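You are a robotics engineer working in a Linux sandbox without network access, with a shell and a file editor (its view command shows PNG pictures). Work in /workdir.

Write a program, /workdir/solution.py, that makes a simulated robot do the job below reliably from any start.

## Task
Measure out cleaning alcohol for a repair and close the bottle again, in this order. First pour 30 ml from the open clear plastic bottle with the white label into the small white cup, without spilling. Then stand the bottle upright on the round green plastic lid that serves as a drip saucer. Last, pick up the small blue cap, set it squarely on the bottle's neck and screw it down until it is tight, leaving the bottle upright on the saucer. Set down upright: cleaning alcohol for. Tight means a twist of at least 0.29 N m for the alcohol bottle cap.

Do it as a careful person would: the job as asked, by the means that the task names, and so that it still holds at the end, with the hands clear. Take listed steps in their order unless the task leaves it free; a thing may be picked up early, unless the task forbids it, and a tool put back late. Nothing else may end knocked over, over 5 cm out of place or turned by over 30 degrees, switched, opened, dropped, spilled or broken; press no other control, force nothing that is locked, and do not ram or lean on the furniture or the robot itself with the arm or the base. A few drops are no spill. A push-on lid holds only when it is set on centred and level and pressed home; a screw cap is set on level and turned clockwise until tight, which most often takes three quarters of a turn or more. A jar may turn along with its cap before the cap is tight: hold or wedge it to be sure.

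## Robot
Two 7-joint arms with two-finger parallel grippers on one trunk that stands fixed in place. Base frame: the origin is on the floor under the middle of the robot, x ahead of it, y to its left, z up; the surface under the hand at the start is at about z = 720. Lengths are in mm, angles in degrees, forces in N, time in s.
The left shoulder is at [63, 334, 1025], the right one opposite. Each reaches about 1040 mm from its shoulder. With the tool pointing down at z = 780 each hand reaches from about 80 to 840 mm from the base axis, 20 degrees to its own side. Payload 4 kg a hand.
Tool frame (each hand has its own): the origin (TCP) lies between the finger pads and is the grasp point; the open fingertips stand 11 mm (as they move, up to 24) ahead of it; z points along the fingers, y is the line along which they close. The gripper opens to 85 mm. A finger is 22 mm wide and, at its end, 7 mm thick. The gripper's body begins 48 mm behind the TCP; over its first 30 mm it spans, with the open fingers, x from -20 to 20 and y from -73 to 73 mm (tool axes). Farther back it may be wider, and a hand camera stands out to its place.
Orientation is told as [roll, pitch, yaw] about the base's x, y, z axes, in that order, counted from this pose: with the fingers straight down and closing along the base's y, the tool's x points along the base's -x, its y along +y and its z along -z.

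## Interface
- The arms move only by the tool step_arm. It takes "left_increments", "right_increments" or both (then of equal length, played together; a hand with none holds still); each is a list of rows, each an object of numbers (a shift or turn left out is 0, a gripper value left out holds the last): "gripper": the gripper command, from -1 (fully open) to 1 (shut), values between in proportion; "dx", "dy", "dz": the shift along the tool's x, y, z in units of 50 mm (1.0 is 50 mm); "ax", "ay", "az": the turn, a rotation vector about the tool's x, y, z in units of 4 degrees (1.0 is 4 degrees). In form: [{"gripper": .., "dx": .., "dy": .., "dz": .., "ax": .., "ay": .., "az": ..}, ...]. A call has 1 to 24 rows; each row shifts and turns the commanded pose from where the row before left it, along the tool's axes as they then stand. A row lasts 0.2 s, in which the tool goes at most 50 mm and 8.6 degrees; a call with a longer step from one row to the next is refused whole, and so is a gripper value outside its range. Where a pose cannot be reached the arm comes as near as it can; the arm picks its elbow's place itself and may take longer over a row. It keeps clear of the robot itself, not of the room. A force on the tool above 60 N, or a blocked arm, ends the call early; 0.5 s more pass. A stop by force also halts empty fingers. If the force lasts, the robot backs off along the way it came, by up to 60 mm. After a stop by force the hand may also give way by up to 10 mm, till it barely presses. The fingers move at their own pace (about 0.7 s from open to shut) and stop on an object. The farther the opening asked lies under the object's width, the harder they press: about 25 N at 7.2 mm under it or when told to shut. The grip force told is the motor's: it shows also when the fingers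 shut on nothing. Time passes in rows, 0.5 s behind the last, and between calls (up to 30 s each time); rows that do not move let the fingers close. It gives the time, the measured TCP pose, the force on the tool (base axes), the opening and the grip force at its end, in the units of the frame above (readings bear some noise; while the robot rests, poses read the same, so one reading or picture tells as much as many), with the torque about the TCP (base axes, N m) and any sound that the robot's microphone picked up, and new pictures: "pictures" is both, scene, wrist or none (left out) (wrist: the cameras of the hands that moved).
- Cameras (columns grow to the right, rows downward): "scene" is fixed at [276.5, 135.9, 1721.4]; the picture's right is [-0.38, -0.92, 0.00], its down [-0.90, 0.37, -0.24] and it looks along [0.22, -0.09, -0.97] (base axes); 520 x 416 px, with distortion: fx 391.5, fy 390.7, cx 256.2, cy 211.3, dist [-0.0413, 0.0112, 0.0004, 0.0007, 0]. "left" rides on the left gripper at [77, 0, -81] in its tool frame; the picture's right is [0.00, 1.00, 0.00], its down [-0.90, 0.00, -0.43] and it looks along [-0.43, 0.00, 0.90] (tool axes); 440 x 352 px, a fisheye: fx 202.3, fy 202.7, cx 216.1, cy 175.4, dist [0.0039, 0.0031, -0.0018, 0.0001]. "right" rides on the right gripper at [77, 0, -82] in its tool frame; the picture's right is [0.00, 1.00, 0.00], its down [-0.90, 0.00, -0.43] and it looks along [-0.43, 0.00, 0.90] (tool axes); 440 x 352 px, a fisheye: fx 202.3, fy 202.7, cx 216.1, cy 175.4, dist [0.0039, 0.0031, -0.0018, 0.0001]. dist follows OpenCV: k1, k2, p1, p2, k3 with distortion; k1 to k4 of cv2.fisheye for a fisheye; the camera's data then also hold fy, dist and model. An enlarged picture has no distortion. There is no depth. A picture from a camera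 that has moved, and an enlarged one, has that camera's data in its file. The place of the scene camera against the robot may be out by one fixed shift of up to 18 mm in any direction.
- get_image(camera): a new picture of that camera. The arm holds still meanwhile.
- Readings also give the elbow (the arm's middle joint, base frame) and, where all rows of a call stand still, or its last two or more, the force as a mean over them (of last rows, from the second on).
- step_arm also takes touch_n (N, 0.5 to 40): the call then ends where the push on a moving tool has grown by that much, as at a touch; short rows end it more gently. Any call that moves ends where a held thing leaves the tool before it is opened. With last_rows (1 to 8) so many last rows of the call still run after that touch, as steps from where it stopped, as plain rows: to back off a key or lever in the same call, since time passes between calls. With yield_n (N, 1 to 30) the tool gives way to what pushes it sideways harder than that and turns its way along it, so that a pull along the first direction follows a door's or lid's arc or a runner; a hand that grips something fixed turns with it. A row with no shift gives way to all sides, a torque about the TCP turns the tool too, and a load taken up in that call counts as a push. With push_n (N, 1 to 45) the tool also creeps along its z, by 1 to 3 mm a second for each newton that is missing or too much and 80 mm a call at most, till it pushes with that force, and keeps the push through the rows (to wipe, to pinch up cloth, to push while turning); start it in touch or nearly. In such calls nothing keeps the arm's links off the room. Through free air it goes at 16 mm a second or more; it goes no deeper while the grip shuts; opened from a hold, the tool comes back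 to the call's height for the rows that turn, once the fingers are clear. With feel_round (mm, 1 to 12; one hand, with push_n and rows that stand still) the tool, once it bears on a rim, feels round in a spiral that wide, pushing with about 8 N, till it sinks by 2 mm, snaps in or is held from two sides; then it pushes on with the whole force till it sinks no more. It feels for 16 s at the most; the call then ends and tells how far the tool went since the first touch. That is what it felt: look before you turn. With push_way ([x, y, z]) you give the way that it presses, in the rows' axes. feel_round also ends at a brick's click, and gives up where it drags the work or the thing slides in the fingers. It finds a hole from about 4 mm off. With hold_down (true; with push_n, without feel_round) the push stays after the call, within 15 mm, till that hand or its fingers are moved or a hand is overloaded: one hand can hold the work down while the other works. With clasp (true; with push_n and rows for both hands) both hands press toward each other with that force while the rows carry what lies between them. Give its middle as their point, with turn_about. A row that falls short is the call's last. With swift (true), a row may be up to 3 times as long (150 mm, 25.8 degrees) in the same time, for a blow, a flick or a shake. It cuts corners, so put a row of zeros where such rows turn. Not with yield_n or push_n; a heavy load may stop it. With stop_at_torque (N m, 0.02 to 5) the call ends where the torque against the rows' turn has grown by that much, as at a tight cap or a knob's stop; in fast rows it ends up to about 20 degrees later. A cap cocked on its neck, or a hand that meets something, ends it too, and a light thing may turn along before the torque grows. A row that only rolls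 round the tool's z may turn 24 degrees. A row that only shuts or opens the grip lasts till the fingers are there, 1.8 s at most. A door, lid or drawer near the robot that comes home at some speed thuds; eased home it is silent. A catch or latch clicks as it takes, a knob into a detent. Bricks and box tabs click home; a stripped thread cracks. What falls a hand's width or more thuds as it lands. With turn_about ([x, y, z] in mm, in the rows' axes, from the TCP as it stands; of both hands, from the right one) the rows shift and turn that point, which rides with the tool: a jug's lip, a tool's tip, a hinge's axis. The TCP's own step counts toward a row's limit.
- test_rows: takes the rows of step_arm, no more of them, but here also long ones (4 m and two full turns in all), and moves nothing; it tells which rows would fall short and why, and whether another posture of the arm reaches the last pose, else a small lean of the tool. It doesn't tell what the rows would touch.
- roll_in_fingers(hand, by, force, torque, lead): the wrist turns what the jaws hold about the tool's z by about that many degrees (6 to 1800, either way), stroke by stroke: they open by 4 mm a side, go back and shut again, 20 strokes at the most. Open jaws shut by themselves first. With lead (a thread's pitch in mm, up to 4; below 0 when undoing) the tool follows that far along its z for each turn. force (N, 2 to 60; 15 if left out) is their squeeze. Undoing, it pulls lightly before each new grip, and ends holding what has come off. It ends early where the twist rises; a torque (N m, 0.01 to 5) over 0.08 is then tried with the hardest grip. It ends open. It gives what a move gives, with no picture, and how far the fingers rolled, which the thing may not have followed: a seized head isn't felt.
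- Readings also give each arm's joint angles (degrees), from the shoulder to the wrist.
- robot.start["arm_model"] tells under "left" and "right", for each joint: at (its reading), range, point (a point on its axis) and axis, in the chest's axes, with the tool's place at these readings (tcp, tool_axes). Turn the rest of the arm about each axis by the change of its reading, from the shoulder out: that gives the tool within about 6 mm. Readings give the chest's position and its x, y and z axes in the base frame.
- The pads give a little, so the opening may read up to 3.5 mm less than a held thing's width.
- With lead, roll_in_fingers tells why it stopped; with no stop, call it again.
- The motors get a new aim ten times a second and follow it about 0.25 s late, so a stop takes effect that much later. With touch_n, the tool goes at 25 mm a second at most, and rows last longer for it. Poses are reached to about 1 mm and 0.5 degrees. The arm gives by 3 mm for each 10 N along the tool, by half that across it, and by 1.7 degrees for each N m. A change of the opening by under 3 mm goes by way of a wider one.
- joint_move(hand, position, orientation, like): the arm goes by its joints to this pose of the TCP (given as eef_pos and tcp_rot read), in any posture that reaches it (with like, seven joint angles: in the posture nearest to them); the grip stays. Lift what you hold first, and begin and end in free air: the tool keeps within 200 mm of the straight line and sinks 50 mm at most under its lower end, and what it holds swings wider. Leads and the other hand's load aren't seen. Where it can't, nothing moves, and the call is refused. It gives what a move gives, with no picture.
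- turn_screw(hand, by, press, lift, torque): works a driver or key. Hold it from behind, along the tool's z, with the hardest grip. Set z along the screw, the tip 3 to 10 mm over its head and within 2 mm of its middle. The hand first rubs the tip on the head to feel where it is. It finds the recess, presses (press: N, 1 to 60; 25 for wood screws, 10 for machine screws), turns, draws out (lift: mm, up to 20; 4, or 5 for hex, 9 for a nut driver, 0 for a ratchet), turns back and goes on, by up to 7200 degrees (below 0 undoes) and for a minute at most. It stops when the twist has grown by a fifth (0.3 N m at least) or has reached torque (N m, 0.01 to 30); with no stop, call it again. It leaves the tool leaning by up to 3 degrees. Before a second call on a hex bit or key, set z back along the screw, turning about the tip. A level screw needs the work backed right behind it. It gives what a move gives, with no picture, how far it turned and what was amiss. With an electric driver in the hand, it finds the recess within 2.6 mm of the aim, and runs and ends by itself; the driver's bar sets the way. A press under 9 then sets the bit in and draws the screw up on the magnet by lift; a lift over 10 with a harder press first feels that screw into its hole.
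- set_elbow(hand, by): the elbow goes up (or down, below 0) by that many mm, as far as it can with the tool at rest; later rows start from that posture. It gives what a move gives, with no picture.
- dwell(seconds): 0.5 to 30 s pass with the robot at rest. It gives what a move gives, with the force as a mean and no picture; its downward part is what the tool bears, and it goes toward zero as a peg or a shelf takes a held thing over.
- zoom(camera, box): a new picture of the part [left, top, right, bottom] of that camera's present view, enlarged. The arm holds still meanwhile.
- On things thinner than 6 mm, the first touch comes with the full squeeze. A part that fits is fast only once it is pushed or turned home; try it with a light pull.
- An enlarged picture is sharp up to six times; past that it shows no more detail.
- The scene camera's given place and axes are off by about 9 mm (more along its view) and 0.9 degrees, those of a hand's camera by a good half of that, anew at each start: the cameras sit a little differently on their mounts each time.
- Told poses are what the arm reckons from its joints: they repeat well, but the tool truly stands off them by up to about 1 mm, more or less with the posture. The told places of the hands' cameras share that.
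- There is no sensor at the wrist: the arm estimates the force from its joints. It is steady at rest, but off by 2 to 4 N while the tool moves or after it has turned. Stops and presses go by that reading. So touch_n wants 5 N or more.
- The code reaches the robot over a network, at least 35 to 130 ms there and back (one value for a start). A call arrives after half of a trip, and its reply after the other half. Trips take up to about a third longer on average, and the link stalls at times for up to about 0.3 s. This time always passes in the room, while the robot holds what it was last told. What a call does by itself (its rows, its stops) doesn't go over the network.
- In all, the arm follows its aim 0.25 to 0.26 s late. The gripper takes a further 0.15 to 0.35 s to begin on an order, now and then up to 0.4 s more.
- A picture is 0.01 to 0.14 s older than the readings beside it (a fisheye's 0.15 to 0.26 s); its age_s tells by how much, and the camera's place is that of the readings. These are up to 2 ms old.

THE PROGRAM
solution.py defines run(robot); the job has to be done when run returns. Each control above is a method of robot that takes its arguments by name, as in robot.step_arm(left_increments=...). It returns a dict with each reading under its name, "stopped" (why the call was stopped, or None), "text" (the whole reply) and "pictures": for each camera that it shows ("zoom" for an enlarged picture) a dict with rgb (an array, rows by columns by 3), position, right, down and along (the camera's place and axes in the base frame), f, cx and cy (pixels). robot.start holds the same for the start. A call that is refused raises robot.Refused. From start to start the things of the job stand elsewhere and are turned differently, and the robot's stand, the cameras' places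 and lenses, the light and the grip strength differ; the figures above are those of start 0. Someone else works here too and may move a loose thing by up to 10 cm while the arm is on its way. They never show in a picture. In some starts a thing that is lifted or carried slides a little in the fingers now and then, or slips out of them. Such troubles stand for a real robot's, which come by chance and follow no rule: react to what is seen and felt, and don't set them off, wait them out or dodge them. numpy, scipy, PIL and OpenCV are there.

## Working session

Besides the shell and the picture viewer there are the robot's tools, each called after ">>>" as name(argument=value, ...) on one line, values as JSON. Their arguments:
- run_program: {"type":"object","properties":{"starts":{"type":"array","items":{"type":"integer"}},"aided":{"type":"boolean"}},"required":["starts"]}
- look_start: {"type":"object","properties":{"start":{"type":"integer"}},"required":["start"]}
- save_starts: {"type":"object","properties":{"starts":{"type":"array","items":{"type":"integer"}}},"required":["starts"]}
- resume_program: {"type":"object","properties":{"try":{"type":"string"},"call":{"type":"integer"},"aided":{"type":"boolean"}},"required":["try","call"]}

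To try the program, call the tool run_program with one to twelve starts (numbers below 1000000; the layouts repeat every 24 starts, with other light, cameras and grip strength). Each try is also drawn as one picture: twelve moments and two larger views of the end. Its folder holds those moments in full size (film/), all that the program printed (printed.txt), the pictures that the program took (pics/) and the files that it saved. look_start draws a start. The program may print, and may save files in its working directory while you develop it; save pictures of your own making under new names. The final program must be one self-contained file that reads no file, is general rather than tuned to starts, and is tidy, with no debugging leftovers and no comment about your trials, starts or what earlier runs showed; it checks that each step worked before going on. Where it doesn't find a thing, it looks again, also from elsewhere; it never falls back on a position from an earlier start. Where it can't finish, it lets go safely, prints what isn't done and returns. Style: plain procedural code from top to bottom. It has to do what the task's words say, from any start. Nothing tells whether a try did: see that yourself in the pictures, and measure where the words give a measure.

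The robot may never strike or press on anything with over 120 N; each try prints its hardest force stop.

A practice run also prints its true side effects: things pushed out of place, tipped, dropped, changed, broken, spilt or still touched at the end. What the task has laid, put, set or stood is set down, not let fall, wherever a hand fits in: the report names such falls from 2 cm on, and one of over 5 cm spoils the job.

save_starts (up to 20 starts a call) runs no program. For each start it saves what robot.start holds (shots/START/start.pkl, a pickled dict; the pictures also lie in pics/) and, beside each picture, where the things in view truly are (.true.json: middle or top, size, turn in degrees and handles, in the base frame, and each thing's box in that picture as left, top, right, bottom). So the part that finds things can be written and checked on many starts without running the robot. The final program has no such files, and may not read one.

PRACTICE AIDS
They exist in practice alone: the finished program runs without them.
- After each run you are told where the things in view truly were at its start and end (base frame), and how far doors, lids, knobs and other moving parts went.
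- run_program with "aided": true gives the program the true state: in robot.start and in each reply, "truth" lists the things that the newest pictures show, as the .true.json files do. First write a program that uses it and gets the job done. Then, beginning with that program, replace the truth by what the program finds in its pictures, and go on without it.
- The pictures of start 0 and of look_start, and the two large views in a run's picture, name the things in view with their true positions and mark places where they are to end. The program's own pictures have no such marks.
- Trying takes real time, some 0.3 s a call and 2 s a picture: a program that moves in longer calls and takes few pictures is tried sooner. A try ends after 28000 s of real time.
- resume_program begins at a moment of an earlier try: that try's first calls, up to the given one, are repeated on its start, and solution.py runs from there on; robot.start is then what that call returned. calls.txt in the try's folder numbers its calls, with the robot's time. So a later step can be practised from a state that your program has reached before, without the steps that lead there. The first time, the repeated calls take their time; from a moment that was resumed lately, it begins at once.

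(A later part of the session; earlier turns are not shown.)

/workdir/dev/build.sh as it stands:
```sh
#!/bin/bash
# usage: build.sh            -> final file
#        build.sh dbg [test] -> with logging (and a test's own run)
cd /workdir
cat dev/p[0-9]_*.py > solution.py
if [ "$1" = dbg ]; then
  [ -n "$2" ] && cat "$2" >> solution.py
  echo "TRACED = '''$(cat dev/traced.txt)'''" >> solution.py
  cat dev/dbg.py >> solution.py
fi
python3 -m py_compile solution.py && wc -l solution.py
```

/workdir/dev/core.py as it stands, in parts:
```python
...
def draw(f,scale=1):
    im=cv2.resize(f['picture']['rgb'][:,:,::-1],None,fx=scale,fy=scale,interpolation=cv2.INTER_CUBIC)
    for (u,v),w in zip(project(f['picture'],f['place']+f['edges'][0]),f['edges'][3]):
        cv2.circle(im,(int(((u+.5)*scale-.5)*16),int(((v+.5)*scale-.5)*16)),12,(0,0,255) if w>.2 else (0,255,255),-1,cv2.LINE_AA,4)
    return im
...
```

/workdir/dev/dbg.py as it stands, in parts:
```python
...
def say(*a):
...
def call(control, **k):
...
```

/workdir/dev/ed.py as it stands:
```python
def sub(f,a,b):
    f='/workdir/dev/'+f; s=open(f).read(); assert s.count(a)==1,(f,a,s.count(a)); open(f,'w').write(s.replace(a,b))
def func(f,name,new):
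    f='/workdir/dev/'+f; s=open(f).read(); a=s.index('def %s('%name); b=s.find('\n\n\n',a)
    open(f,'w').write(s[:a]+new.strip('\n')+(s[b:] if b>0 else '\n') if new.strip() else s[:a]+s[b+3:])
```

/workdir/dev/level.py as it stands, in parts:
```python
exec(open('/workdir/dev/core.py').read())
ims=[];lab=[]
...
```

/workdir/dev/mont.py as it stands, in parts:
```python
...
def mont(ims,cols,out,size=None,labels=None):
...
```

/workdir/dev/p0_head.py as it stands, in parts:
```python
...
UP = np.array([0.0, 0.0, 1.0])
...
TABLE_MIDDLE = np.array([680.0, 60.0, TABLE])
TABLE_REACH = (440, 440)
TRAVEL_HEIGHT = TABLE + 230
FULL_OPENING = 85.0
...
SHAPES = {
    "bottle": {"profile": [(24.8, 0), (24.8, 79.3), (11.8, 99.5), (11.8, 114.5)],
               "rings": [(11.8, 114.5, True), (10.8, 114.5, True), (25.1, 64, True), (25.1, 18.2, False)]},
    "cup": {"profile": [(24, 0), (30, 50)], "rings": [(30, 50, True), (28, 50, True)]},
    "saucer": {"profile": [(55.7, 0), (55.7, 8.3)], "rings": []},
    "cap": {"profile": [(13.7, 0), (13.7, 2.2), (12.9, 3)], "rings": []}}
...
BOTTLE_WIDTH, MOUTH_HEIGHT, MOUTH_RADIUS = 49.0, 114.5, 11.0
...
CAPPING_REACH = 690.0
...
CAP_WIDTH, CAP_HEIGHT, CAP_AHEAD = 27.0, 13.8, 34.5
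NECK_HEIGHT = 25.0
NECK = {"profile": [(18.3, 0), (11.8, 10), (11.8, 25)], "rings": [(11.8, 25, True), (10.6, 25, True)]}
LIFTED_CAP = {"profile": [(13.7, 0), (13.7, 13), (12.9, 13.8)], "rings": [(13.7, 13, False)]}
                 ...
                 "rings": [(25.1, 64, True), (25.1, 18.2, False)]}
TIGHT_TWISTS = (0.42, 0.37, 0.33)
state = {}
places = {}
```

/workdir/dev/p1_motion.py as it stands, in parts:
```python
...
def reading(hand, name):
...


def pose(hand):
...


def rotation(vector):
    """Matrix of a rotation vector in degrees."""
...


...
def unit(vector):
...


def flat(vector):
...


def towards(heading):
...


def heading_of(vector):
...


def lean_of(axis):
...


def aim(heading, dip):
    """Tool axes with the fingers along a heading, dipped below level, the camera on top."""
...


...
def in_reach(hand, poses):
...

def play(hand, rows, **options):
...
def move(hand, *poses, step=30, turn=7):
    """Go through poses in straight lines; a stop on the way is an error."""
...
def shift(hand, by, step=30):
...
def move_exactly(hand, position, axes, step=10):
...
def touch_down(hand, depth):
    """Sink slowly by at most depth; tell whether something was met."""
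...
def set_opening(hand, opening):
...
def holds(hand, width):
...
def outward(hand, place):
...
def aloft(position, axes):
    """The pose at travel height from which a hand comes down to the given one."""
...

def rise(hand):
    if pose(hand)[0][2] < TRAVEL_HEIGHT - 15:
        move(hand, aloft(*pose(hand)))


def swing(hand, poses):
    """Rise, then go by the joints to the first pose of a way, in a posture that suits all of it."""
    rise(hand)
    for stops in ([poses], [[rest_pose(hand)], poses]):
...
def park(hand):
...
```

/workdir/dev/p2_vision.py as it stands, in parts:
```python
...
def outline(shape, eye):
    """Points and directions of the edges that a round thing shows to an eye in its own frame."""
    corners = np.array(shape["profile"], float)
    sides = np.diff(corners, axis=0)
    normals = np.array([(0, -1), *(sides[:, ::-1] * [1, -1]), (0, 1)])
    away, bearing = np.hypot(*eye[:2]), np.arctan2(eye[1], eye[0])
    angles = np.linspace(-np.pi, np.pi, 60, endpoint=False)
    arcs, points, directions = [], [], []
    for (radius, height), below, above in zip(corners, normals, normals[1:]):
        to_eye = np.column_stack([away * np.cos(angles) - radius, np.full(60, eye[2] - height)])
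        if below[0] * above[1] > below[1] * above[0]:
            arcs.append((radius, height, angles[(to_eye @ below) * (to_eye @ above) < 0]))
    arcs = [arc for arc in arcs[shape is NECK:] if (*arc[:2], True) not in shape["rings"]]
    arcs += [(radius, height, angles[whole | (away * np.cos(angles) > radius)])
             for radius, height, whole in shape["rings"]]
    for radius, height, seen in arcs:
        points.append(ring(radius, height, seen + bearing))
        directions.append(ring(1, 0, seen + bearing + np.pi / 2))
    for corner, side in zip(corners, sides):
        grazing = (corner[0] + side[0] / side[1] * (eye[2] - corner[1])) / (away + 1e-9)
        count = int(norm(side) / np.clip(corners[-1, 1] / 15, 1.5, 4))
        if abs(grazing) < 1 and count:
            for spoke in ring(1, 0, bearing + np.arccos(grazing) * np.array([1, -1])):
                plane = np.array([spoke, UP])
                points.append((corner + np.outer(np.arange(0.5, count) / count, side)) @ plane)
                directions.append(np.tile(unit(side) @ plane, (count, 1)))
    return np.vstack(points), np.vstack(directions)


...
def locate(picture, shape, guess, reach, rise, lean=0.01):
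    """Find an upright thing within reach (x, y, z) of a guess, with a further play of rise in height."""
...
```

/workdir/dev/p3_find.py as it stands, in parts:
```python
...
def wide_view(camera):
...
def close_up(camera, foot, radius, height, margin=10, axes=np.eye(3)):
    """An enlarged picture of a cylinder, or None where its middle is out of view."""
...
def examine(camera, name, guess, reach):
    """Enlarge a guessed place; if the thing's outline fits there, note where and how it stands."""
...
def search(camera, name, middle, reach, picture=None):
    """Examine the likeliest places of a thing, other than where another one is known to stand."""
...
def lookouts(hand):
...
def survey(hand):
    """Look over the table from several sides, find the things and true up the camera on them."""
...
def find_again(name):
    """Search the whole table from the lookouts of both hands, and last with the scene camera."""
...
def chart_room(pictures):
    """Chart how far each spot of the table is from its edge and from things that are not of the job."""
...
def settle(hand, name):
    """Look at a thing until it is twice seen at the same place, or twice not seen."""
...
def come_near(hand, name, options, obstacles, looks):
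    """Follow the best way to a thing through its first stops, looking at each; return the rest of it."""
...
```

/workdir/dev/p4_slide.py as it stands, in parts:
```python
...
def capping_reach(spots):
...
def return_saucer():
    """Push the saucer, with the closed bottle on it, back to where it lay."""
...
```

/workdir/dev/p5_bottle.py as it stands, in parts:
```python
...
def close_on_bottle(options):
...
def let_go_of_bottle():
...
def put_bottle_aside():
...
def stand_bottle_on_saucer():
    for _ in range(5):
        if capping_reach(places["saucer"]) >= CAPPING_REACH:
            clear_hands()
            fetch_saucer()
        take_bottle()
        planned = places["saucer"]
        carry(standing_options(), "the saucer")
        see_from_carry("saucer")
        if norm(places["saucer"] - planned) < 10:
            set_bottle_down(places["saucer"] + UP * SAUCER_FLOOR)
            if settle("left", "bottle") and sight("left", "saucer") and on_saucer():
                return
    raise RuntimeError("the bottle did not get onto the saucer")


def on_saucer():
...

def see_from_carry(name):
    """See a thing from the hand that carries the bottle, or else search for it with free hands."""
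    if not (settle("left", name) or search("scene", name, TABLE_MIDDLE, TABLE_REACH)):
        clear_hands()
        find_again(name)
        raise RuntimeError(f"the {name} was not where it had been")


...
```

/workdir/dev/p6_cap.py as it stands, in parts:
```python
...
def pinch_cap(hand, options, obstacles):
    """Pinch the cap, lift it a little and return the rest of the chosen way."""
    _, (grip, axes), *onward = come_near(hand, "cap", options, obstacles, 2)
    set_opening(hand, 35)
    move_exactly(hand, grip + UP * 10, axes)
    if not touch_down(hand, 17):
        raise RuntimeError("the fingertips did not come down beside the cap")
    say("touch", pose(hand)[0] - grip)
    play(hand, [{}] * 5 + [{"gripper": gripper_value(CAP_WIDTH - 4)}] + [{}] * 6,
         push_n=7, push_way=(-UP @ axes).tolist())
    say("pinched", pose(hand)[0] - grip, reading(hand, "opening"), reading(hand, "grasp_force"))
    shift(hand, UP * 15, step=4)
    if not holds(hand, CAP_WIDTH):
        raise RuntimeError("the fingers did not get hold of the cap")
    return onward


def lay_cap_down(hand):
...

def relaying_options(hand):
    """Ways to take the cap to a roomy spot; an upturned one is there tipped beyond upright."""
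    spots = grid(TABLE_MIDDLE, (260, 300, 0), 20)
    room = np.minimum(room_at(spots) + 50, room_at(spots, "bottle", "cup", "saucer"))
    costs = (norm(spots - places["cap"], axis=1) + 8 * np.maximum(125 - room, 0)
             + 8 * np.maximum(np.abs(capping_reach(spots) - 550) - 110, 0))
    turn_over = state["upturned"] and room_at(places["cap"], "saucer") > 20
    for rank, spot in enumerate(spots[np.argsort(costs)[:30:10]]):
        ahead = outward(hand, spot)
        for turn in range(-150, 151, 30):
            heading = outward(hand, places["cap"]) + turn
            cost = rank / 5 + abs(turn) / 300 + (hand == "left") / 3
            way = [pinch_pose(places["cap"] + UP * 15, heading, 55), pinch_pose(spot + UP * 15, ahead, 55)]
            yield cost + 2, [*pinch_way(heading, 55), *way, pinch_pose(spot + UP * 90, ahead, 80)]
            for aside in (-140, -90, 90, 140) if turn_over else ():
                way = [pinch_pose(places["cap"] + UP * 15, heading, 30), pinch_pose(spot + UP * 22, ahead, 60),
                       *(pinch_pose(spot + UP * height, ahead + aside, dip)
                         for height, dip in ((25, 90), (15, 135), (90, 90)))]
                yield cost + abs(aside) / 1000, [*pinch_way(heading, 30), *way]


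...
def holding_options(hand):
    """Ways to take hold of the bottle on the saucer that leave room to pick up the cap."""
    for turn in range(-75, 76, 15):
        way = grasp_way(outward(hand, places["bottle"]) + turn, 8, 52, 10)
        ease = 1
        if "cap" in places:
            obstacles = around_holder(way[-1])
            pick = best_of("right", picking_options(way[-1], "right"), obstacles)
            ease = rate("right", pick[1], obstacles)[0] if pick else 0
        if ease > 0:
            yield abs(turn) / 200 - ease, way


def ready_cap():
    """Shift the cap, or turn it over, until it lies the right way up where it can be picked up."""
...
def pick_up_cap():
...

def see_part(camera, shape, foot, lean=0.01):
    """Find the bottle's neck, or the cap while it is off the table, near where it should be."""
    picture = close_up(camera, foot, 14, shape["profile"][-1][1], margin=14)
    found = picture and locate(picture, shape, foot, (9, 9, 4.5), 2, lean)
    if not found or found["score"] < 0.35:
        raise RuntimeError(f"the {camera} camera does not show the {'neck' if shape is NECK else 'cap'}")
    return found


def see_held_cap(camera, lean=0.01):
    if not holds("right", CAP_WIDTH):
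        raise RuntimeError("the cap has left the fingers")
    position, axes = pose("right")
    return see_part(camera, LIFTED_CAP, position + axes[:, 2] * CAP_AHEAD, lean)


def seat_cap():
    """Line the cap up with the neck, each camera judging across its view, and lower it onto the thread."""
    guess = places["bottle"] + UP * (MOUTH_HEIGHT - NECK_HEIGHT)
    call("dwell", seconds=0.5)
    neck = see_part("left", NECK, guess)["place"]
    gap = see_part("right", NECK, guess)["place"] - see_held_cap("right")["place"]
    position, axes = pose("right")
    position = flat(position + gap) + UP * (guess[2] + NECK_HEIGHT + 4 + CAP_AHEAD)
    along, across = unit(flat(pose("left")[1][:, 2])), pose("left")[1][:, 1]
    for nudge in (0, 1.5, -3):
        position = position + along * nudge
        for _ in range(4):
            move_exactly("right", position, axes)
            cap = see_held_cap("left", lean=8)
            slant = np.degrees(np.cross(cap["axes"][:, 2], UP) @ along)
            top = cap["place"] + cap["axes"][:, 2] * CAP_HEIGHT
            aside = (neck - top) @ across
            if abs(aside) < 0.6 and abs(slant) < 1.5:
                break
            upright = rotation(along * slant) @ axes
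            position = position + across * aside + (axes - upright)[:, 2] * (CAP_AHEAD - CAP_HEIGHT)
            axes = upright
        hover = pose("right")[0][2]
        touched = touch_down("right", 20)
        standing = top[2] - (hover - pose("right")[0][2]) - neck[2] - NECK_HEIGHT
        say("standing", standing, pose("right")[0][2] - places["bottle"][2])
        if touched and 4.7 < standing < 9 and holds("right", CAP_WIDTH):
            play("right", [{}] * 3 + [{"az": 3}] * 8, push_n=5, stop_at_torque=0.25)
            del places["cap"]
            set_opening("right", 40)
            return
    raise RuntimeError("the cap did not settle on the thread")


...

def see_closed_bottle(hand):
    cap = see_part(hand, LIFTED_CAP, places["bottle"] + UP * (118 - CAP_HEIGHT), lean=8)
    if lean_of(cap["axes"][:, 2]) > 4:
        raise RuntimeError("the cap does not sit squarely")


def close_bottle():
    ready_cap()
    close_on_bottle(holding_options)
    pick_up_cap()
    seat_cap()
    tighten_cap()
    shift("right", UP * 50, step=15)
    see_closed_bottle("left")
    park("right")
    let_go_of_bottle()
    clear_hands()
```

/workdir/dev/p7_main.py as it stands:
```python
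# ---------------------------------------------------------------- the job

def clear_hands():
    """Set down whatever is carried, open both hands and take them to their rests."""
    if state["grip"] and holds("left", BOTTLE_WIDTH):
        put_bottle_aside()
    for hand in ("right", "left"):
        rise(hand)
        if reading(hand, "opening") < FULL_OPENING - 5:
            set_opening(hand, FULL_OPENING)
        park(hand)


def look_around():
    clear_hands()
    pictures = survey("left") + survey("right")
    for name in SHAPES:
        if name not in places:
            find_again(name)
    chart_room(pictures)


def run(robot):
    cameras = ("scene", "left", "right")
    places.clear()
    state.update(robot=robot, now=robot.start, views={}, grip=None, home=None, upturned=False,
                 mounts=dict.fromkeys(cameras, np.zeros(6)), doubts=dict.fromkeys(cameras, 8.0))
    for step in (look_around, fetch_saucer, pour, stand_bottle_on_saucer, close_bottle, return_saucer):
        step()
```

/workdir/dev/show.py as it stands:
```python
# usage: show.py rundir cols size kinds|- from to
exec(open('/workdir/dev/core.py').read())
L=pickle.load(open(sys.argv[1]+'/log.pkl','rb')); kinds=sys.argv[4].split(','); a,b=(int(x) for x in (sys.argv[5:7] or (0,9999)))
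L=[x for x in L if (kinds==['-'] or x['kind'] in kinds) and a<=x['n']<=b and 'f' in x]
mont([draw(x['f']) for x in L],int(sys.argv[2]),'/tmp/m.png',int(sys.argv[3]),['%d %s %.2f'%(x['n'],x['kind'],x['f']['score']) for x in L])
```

```bash
cd /workdir; cut -c1-400 runs/024_start0/log.txt | grep -v "^ " | sed -n '/pinched/,$p'; python3 dev/show.py runs/024_start0 3 420 neck,lcap
```

```text
[43 303s] pinched [0.5 0.5 1.3] 27.2 12.3
[47 308s] >> seat_cap
[49 309s]      lean [0. 0.] dz 0.6 [array([658., -51., 723.]), (50.0, 0)]
[49 309s]   fit neck 0.59 [658.3 -49.8 813.1] d=88 from guess [-0.8  0.8]
[50 309s]      lean [0. 0.] dz 2.5 [array([658., -51., 723.]), (50.0, 0)]
[50 309s]   fit neck 0.50 [658.5 -50.5 815. ] d=189 from guess [-0.7  0.1]
[51 309s]      lean [ 0. -0.] dz -0.6 [array([659., -51., 880.]), (60.0, 3)]
[51 309s]   fit lcap 0.71 [657.5 -51.5 869.6] d=142 from guess [-1.3 -0.5]
[56 312s]      lean [-0.1 -0.4] dz 0.3 [array([660., -50., 852.]), (60.0, 3)]
[56 312s]   fit lcap 0.42 [658.7 -47.5 842. ] d=75 from guess [-1.5  3.1]
[61 314s]      lean [ 0.8 -0. ] dz 0.5 [array([659., -51., 851.]), (60.0, 3)]
[61 314s]   fit lcap 0.41 [658.4 -49.1 842. ] d=76 from guess [-0.3  1.4]
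[63 318s] stopped: step_arm stopped in row 16 (right hand): the force on the tool changed by as much as was asked; the commanded pose now 
[63 318s] standing 7.277901592046305 142.60000000000002
[65 324s] >> tighten_cap
[74 350s] stopped: roll_in_fingers the twist at the wrist rose to the torque asked for
[74 350s] ['fingers rolled: 144.0', 'strokes: 3', 'stopped: the twist at the wrist rose to the torque asked for'] [658.1, -50.8, 856.3] [0.3, 0.2, 93.2] [0.24, 0.12, -0.06] 40.9
[78 353s]      lean [0.3 0.2] dz -0.0 [array([659., -50., 838.]), (155.0, 0)]
[78 353s]   fit lcap 0.96 [659.1 -50.  827.2] d=82 from guess [-0.   0.6]
[79 353s] SHORT right hand would fall short: row 4 (row 4: joint 4 at its end (1 is at the shoulder); short by 10.0 mm and 6.0 degrees; no clear posture reaches the last pose from here; it does with the tool turned by [1.0, -14.0, 6.0] degrees about the base axes)
[79 353s] Traceback (most recent call last):
RuntimeError: the right arm cannot follow its way

[79 353s] END {'bottle': array([658., -50., 723.]), 'bottle_': (50.0, 0), 'cup': array([651., 241., 720.]), 'cup_': (-153.0, 0), 'saucer': array([658., -51., 720.]), 'saucer_': (173.0, 0), 'cap': array([659., -50., 838.]), 'cap_': (155.0, 0)}
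```

View /tmp/m.png

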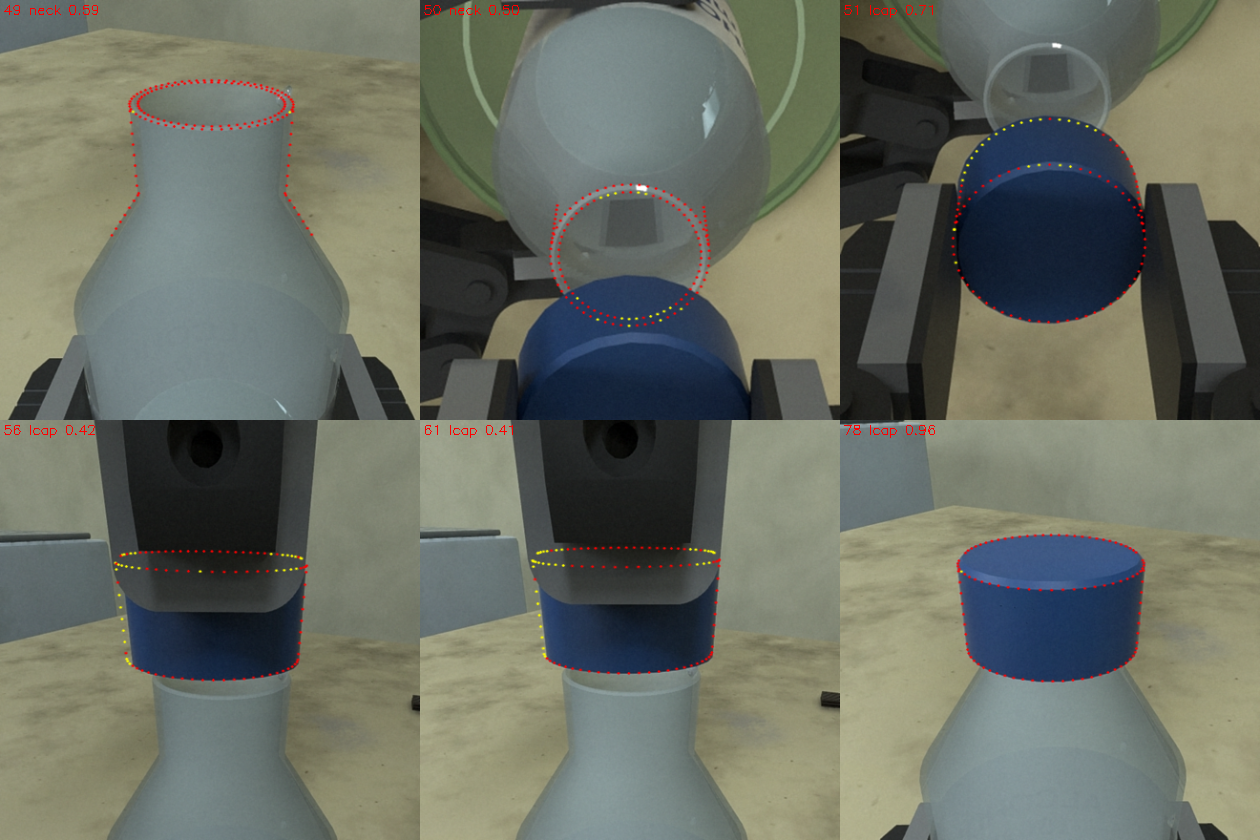

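```bash
cd /workdir; python3 - <<'E'
exec(open('dev/ed.py').read())
sub('p2_vision.py','''    arcs = [arc for arc in arcs[shape is NECK:] if (*arc[:2], True) not in shape["rings"]]''','''    arcs = [arc for arc in arcs if (*arc[:2], True) not in shape["rings"] and arc[1] != shape.get("cut")]''')
sub('p0_head.py','''"rings": [(11.8, 25, True), (10.6, 25, True)]}''','''"rings": [(11.8, 25, True), (10.6, 25, True)], "cut": 0}
CAP_SKIRT = {"profile": [(13.7, 0), (13.7, 8)], "rings": [], "cut": 8}''')
sub('p2_vision.py','np.clip(corners[-1, 1] / 15, 1.5, 4)','np.clip(corners[-1].prod() / 180, 0.8, 4)')
func('p1_motion.py','rise','''
def rise(hand):
    """Go up to travel height, drawing the hand in where the arm is too short for that."""
    position, axes = pose(hand)
    if position[2] < TRAVEL_HEIGHT - 15:
        goals = [aloft(position - towards(outward(hand, position)) * back, axes) for back in (0, 60, 120)]
        move(hand, next((goal for goal in goals if in_reach(hand, [goal])), goals[0]))
''')
exec(open('/workdir/dev/core.py').read())
L=pickle.load(open('runs/024_start0/log.pkl','rb'))
rs=np.random.RandomState(0); ims=[]
for x in [x for x in L if x['kind']=='lcap'][:3]:
    p=x['f']['picture']; b=x['truth']['cap']-UP*10.8
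    for i in range(6):
        f=locate(p,CAP_SKIRT if x['n']>55 else LIFTED_CAP,b+rs.randn(3)*[2,2,1.5],(9,9,4.5),2,8); print(x['n'],f['place']-b,f['axes'][:2,2]*57.3,round(f['score'],2))
    ims.append(draw(f,2))
mont(ims,3,'/tmp/m.png',640)
E
```

```text
51 [-0.81  0.2   1.44] [ 1.63 -2.09] 0.85
51 [-1.83 -0.78 -0.19] [1.35 0.13] 0.77
51 [-1.82 -0.2  -0.83] [ 1.22 -2.92] 0.73
51 [-0.8   0.18  1.43] [ 1.6  -2.07] 0.85
51 [-0.8   0.19  1.46] [ 1.6  -2.06] 0.85
51 [-0.8   0.19  1.45] [ 1.62 -2.06] 0.85
56 [-0.57  0.21 -0.48] [ 1.45 -2.09] 0.99
56 [-0.57  0.21 -0.48] [ 1.44 -2.08] 0.99
56 [-0.57  0.2  -0.49] [ 1.46 -2.12] 0.99
56 [-0.56  0.19 -0.49] [ 1.47 -2.11] 0.99
56 [-0.57  0.21 -0.49] [ 1.48 -2.16] 0.99
56 [-0.57  0.2  -0.48] [ 1.47 -2.11] 0.99
61 [-0.23  0.72  0.88] [ 1.89 -2.05] 0.99
61 [-0.23  0.72  0.87] [ 1.91 -2.1 ] 0.99
61 [-0.23  0.72  0.86] [ 1.93 -2.14] 0.99
61 [-0.24  0.74  0.87] [ 1.91 -2.15] 0.99
61 [-0.24  0.74  0.88] [ 1.9  -2.13] 0.98
61 [-0.23  0.72  0.86] [ 1.93 -2.15] 0.99
```

View /tmp/m.png

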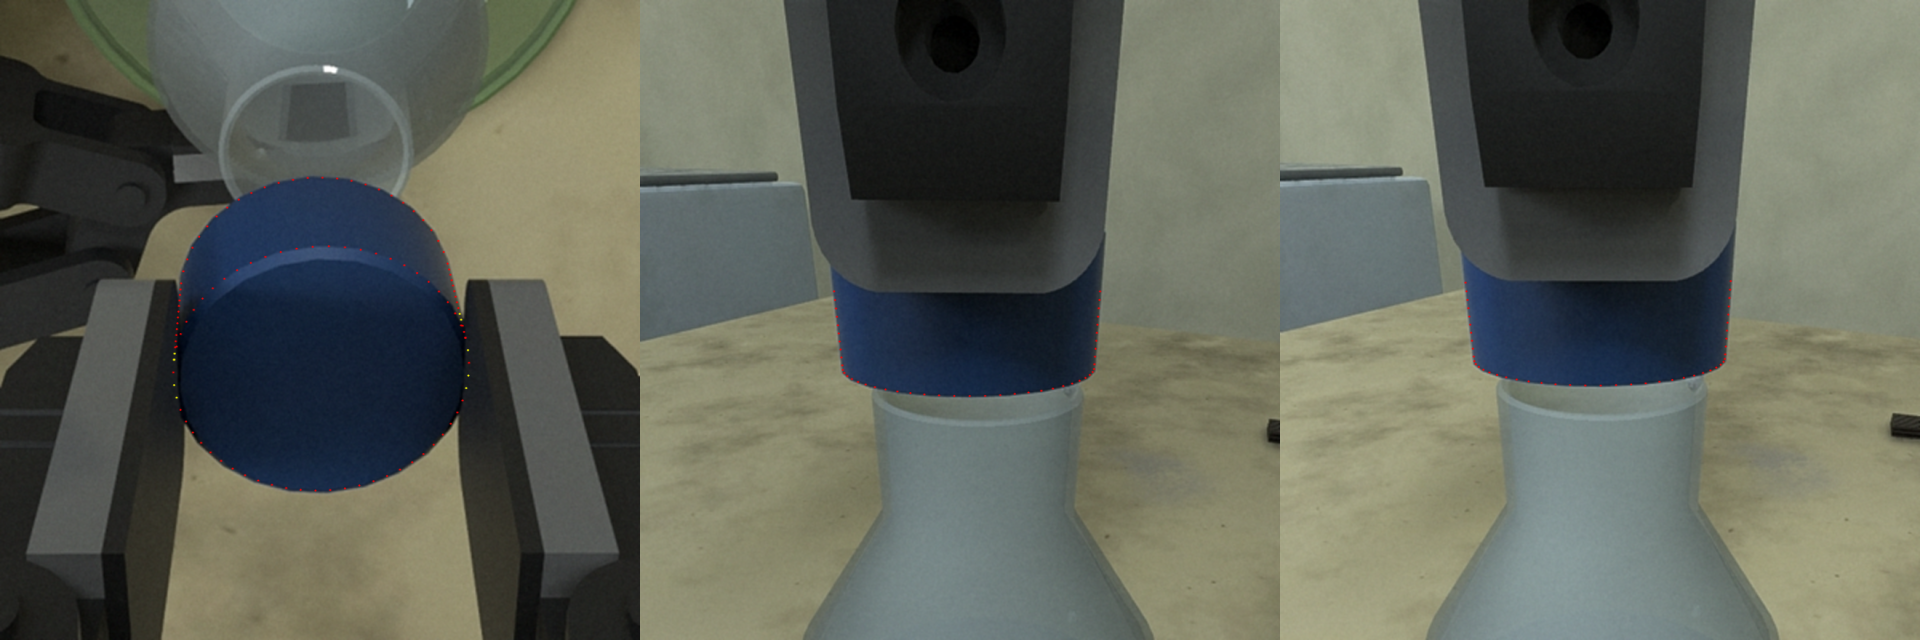

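```bash
cd /workdir; python3 - <<'E'
exec(open('dev/ed.py').read())
func('p6_cap.py','see_part','''
def see_part(camera, shape, foot):
    """Find the neck, or the cap while it is off the table; return the middle of its top and its axis."""
    name, height, lean = ("neck", NECK_HEIGHT, 0.01) if shape is NECK else ("cap", CAP_HEIGHT, 8)
    picture = close_up(camera, foot, 14, height, margin=14)
    found = picture and locate(picture, shape, foot, (9, 9, 4.5), 2, lean)
    if not found or found["score"] < (0.33 if shape is NECK else 0.55):
        raise RuntimeError(f"the {camera} camera does not show the {name}")
    return found["place"] + found["axes"][:, 2] * height, found["axes"][:, 2]
''')
func('p6_cap.py','see_held_cap','''
def see_held_cap(camera):
    call("dwell", seconds=0.5)
    if not holds("right", CAP_WIDTH):
        raise RuntimeError("the cap has left the fingers")
    position, axes = pose("right")
    return see_part(camera, LIFTED_CAP if camera == "right" else CAP_SKIRT, position + axes[:, 2] * CAP_AHEAD)
''')
func('p6_cap.py','seat_cap','''
def seat_cap():
    """Line the cap up with the neck, each camera judging across its view, and lower it onto the thread."""
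    top = see_held_cap("right")[0]
    from_above, mouth = (see_part(camera, NECK, places["bottle"] + UP * (MOUTH_HEIGHT - NECK_HEIGHT))[0]
                         for camera in ("right", "left"))
    position, axes = pose("right")
    position = flat(position + from_above - top) + UP * (mouth[2] + 4 + CAP_AHEAD)
    along, across = unit(flat(pose("left")[1][:, 2])), pose("left")[1][:, 1]
    for nudge in (0, 1.5, -3):
        position = position + along * nudge
        for _ in range(4):
            move_exactly("right", position, axes)
            top, axis = see_held_cap("left")
            aside = (mouth - top) @ across
            say("aside", aside, "along", (mouth - top) @ along, "lean", lean_of(axis))
            if abs(aside) < 0.6 and lean_of(axis) < 1.5:
                break
            upright = rotation(np.degrees(np.cross(axis, UP))) @ axes
            position = position + across * aside + (axes - upright)[:, 2] * (CAP_AHEAD - CAP_HEIGHT)
            axes = upright
        hover = pose("right")[0][2]
        touched = touch_down("right", 20)
        standing = top[2] - (hover - pose("right")[0][2]) - mouth[2]
        say("standing", standing, pose("right")[0][2] - places["bottle"][2])
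        if touched and 4.7 < standing < 9 and holds("right", CAP_WIDTH):
            play("right", [{}] * 3, push_n=5)
            set_opening("right", 45)
            state["capped"] = True
            shift("right", UP * 25, step=8)
            return
    raise RuntimeError("the cap did not settle on the thread")
''')
func('p6_cap.py','tighten_cap','''
def see_seated_cap():
    call("dwell", seconds=0.5)
    return see_part("left", LIFTED_CAP, places["bottle"] + UP * (CAPPED_HEIGHT - CAP_HEIGHT))


def tighten_cap():
    """Take the seated cap deep between the fingers and turn it until it is tight."""
    top = see_seated_cap()[0]
    axes = aim(heading_of(pose("left")[1][:, 2]) + 90, 90)
    if norm(pose("right")[0] - top) > 60:
        swing("right", [(top + UP * 100 - towards(outward("right", top)) * 60, axes), (top, axes)])
        move("right", (top + UP * 45, axes))
    for twist in TIGHT_TWISTS:
        set_opening("right", 45)
        move_exactly("right", top + UP * 14, axes)
        stopped = call("roll_in_fingers", hand="right", by=540, force=15, torque=twist, lead=3)["stopped"]
        set_opening("right", 45)
        move("right", (top + UP * 45, pose("right")[1]), (top + UP * 45, axes), step=8)
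        top, axis = see_seated_cap()
        say("tight", top - places["bottle"], lean_of(axis))
        if "rose to the torque" in (stopped or "") and lean_of(axis) < 3:
            state["tight"] = True
            print(f"The cap sits squarely and took a twist of {twist} N m.")
            return
    raise RuntimeError("the cap did not become tight")
''')
func('p6_cap.py','see_closed_bottle','')
func('p6_cap.py','close_bottle','''
def close_bottle():
    if not on_saucer() or capping_reach(places["saucer"]) > CAPPING_REACH + 10:
        stand_bottle_on_saucer()
    if not state["capped"]:
        ready_cap()
    close_on_bottle(holding_options)
    if not state["capped"]:
        pick_up_cap()
        seat_cap()
    tighten_cap()
    clear_hands()
''')
sub('p6_cap.py','if "cap" in places:','if not state["capped"]:')
sub('p0_head.py','NECK_HEIGHT = 25.0','NECK_HEIGHT, CAPPED_HEIGHT = 25.0, 119.0')
open('dev/p7_main.py','w').write('''# ---------------------------------------------------------------- the job

def clear_hands():
    """Set down whatever is held, and take the open hands to their rests."""
    for hand in ("right", "left"):
        if holds(hand, CAP_WIDTH) and not state["capped"]:
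            put_cap_back(hand)
        if hand == "left" and holds(hand, BOTTLE_WIDTH) and state["grip"]:
            put_bottle_aside()
        if hand == "left" and (holds(hand, BOTTLE_WIDTH) or state["grip"]):
            let_go_of_bottle()
        rise(hand)
        if reading(hand, "opening") < FULL_OPENING - 5:
            set_opening(hand, FULL_OPENING)
        park(hand)


def look_around():
    clear_hands()
    pictures = survey("left") + survey("right")
    for name in SHAPES:
        if name not in places:
            find_again(name)
    chart_room(pictures)


def run(robot):
    pass
''')
sub('p6_cap.py','''def relaying_options(''','''def put_cap_back(hand):
    """Take the held cap back along its way and lay it down where it was."""
    nearest = np.argmin([norm(position - pose(hand)[0]) for position, _ in state["trail"]])
    shift(hand, UP * max(state["trail"][nearest][0][2] - pose(hand)[0][2], 0), step=8)
    move(hand, *state["trail"][nearest::-1], step=20)
    lay_cap_down(hand)


def relaying_options(''')
sub('p6_cap.py','''    _, (grip, axes), *onward = come_near(hand, "cap", options, obstacles, 2)
''','''    _, (grip, axes), *state["trail"] = come_near(hand, "cap", options, obstacles, 2)
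''')
sub('p6_cap.py','''        raise RuntimeError("the fingers did not get hold of the cap")
    return onward''','''        raise RuntimeError("the fingers did not get hold of the cap")
    return state["trail"]''')
E
tail -c 200 dev/p6_cap.py | cat -A | tail -4; dev/build.sh dbg dev/t5.py
```

```text
    tighten_cap()$
    clear_hands()$
$
$
1440 solution.py
```

>>> resume_program(try="018_start0", call=264, aided=true)

```text
start 0: the program ran to its end; ended at 307 s after 48 calls; force stops 0; side effects: dish was pushed out of place; alcohol is still touched; picture: runs/025_start0/film.png
truly, at the start (base frame, mm): cleaning alcohol bottle middle [400.0, 193.0, 777.0], turned 6.0 degrees; parts washing cup middle [651.0, 241.0, 745.0], turned -153.0 degrees; green plastic lid middle [748.0, 26.0, 724.0], turned 176.0 degrees; alcohol bottle cap middle [550.0, -105.0, 721.0], turned 90.0 degrees; blackened fuse middle [550.0, -255.0, 723.0], turned 100.0 degrees; glass fuse middle [500.0, -255.0, 723.0], turned 100.0 degrees; dusting brush middle [548.0, -415.0, 724.0], turned 10.0 degrees
truly, at the end (base frame, mm): cleaning alcohol bottle middle [658.0, -50.0, 780.0], turned 50.0 degrees; parts washing cup middle [651.0, 241.0, 745.0], turned -153.0 degrees; green plastic lid middle [658.0, -51.0, 724.0], turned 173.0 degrees; alcohol bottle cap middle [534.0, -95.0, 721.0], turned 98.0 degrees; blackened fuse middle [550.0, -255.0, 723.0], turned 100.0 degrees; glass fuse middle [500.0, -255.0, 723.0], turned 100.0 degrees; dusting brush middle [548.0, -415.0, 724.0], turned 10.0 degrees; tool drawer middle [456.0, -340.0, 556.0], slid to 0.0 (shut 0.0, open 280.0); spares drawer middle [456.0, 220.0, 556.0], slid to 0.0 (shut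 0.0, open 280.0); grey 9 V battery middle [578.0, -500.0, 728.0], turned -180.0 degrees; blue 9 V battery middle [578.0, -540.0, 728.0], turned -180.0 degrees
truly, parts that move: spares drawer slides from 0 (shut) to 280 (open) mm: 0 at the start, 0 to 0 on the way, 0 at the end; tool drawer slides from 0 (shut) to 280 (open) mm: 0 at the start, 0 to 0 on the way, 0 at the end
^^^^^^
  File "solution.py", line 1368, in run
    close_bottle()
    ~~~~~~~~~~~~^^
  File "solution.py", line 1426, in g
    r = f(*a, **k)
  File "solution.py", line 1324, in close_bottle
    pick_up_cap()
    ~~~~~~~~~~~^^
  File "solution.py", line 1426, in g
    r = f(*a, **k)
  File "solution.py", line 1234, in pick_up_cap
    move("right", *way[1:-1], step=20)
    ~~~~^^^^^^^^^^^^^^^^^^^^^^^^^^^^^^
  File "solution.py", line 166, in move
    raise RuntimeError(stopped)
RuntimeError: stopped in row 5 (right hand): the held thing left the tool; the commanded pose is now the measured one
```

```bash
cd /workdir; python3 - <<'E'
exec(open('dev/ed.py').read())
func('p3_find.py','find_again','''
def unseen(camera, names):
    """Those of some things that a camera shows neither at their places nor elsewhere on the table."""
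    return [name for name in names if not (name == "cap" and state["capped"]
                                           or name in places and examine(camera, name, places[name], 15)
                                           or search(camera, name, TABLE_MIDDLE, TABLE_REACH))]


def find_again(*names):
    """Search the whole table from the lookouts of both hands, and last with the scene camera."""
    for hand in ("left", "right"):
        for lookout in lookouts(hand):
            if names:
                swing(hand, [lookout])
                call("dwell", seconds=0.5)
                names = unseen(hand, names)
        park(hand)
    for name in unseen("scene", names):
        raise RuntimeError(f"the {name} is nowhere to be seen")
''')
func('p7_main.py','look_around','''
def look_around():
    clear_hands()
    pictures = survey("left") + survey("right")
    find_again(*(name for name in SHAPES if name not in places))
    chart_room(pictures)
''')
func('p7_main.py','run','''
def tidy_up():
    """Put the saucer back, and make sure that the closed bottle still stands on it."""
    return_saucer()
    find_again("saucer", "bottle")
    if not on_saucer():
        stand_bottle_on_saucer()
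        clear_hands()


def succeeds(*actions):
    try:
        for action in actions:
            action()
    except (RuntimeError, state["robot"].Refused) as trouble:
        print(f"Trouble: {trouble}")
        return False
    return True


def run(robot):
    cameras = ("scene", "left", "right")
    places.clear()
    state.update(robot=robot, now=robot.start, views={}, grip=None, home=None, trail=[],
                 upturned=False, capped=False, tight=False,
                 mounts=dict.fromkeys(cameras, np.zeros(6)), doubts=dict.fromkeys(cameras, 8.0))
    wide_view("scene")
    steps = [(look_around, "finding the things"), (fetch_saucer, "getting the saucer within reach"),
             (pour, "pouring 30 ml into the cup"), (stand_bottle_on_saucer, "standing the bottle on the saucer"),
             (close_bottle, "screwing the cap tight"), (tidy_up, "leaving the saucer in its place")]
    for count, (step, _) in enumerate(steps):
        afresh = [clear_hands, partial(find_again, "saucer", "bottle", "cup", "cap")] if count else []
        if not (succeeds(step) or any(succeeds(*afresh, step) for _ in range(RETRIES))):
            succeeds(clear_hands)
            print("Not done:", ", ".join(purpose for _, purpose in steps[count:]))
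            return
    print("The job is done.")
''')
sub('p0_head.py','TIGHT_TWISTS = (0.42, 0.37, 0.33)\n','TIGHT_TWISTS = (0.42, 0.37, 0.33)\nRETRIES = 6\n')
sub('p5_bottle.py','''        if capping_reach(places["saucer"]) >= CAPPING_REACH:''','''        if capping_reach(places["saucer"]) >= CAPPING_REACH and not state["tight"]:''')
func('p5_bottle.py','see_from_carry','''
def see_from_carry(name):
    """See a thing from the hand that carries the bottle, or else with the scene camera."""
    if not (settle("left", name) or search("scene", name, TABLE_MIDDLE, TABLE_REACH)):
        raise RuntimeError(f"the {name} is no longer where it was")
''')
E
dev/build.sh dbg
```

```text
1462 solution.py
```

>>> run_program(starts=[0,1], aided=true)

```text
start 0: the program ran to its end; ended at 393 s after 327 calls; force stops 0; side effects: none; picture: runs/026_start0/film.png
truly, at the start (base frame, mm): cleaning alcohol bottle middle [400.0, 193.0, 777.0], turned 6.0 degrees; parts washing cup middle [651.0, 241.0, 745.0], turned -153.0 degrees; green plastic lid middle [748.0, 26.0, 724.0], turned 176.0 degrees; alcohol bottle cap middle [550.0, -105.0, 721.0], turned 90.0 degrees; blackened fuse middle [550.0, -255.0, 723.0], turned 100.0 degrees; glass fuse middle [500.0, -255.0, 723.0], turned 100.0 degrees; dusting brush middle [548.0, -415.0, 724.0], turned 10.0 degrees
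truly, at the end (base frame, mm): cleaning alcohol bottle middle [747.0, 28.0, 780.0], turned 29.0 degrees; parts washing cup middle [651.0, 241.0, 745.0], turned -153.0 degrees; green plastic lid middle [746.0, 27.0, 724.0], turned -179.0 degrees; dusting brush middle [548.0, -415.0, 724.0], turned 10.0 degrees; sorting tray middle [430.0, -540.0, 731.0], turned 90.0 degrees; grey 9 V battery middle [578.0, -500.0, 728.0], turned -180.0 degrees; blue 9 V battery middle [578.0, -540.0, 728.0], turned -180.0 degrees; blackened fuse middle [550.0, -255.0, 723.0], turned 100.0 degrees
truly, parts that move: spares drawer slides from 0 (shut) to 280 (open) mm: 0 at the start, 0 to 0 on the way, 0 at the end; tool drawer slides from 0 (shut) to 280 (open) mm: 0 at the start, 0 to 0 on the way, 0 at the end
The cup holds 29.4 ml.
The cap sits squarely and took a twist of 0.42 N m.
The job is done.

start 1: the program ran to its end; ended at 774 s after 603 calls; force stops 0; side effects: none; picture: runs/026_start1/film.png
truly, at the start (base frame, mm): cleaning alcohol bottle middle [549.0, -128.0, 777.0], turned 138.0 degrees; parts washing cup middle [787.0, 231.0, 745.0], turned -5.0 degrees; green plastic lid middle [772.0, 88.0, 724.0], turned -125.0 degrees; glass fuse middle [601.0, -300.0, 723.0], turned 100.0 degrees; alcohol bottle cap middle [651.0, -150.0, 721.0], turned 90.0 degrees
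truly, at the end (base frame, mm): cleaning alcohol bottle middle [779.0, 94.0, 780.0], turned 167.0 degrees; parts washing cup middle [787.0, 231.0, 745.0], turned -5.0 degrees; green plastic lid middle [773.0, 92.0, 724.0], turned -118.0 degrees; dusting brush middle [548.0, -415.0, 724.0], turned 10.0 degrees; sorting tray middle [430.0, -540.0, 731.0], turned 90.0 degrees; grey 9 V battery middle [578.0, -500.0, 728.0], turned -180.0 degrees; blue 9 V battery middle [578.0, -540.0, 728.0], turned -180.0 degrees; glass fuse middle [601.0, -300.0, 723.0], turned 100.0 degrees; blackened fuse middle [651.0, -300.0, 723.0], turned 100.0 degrees
truly, parts that move: spares drawer slides from 0 (shut) to 280 (open) mm: 0 at the start, 0 to 0 on the way, 0 at the end
The cup holds 30.3 ml.
Trouble: stopped in row 22 (right hand): the held thing left the tool; the commanded pose is now the measured one
Trouble: stopped in row 7 (left hand): the held thing left the tool; the commanded pose is now the measured one
Trouble: stopped in row 4 (left hand): the held thing left the tool; the commanded pose is now the measured one
Trouble: stopped in row 10 (left hand): the held thing left the tool; the commanded pose is now the measured one
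The cap sits squarely and took a twist of 0.42 N m.
The job is done.
```

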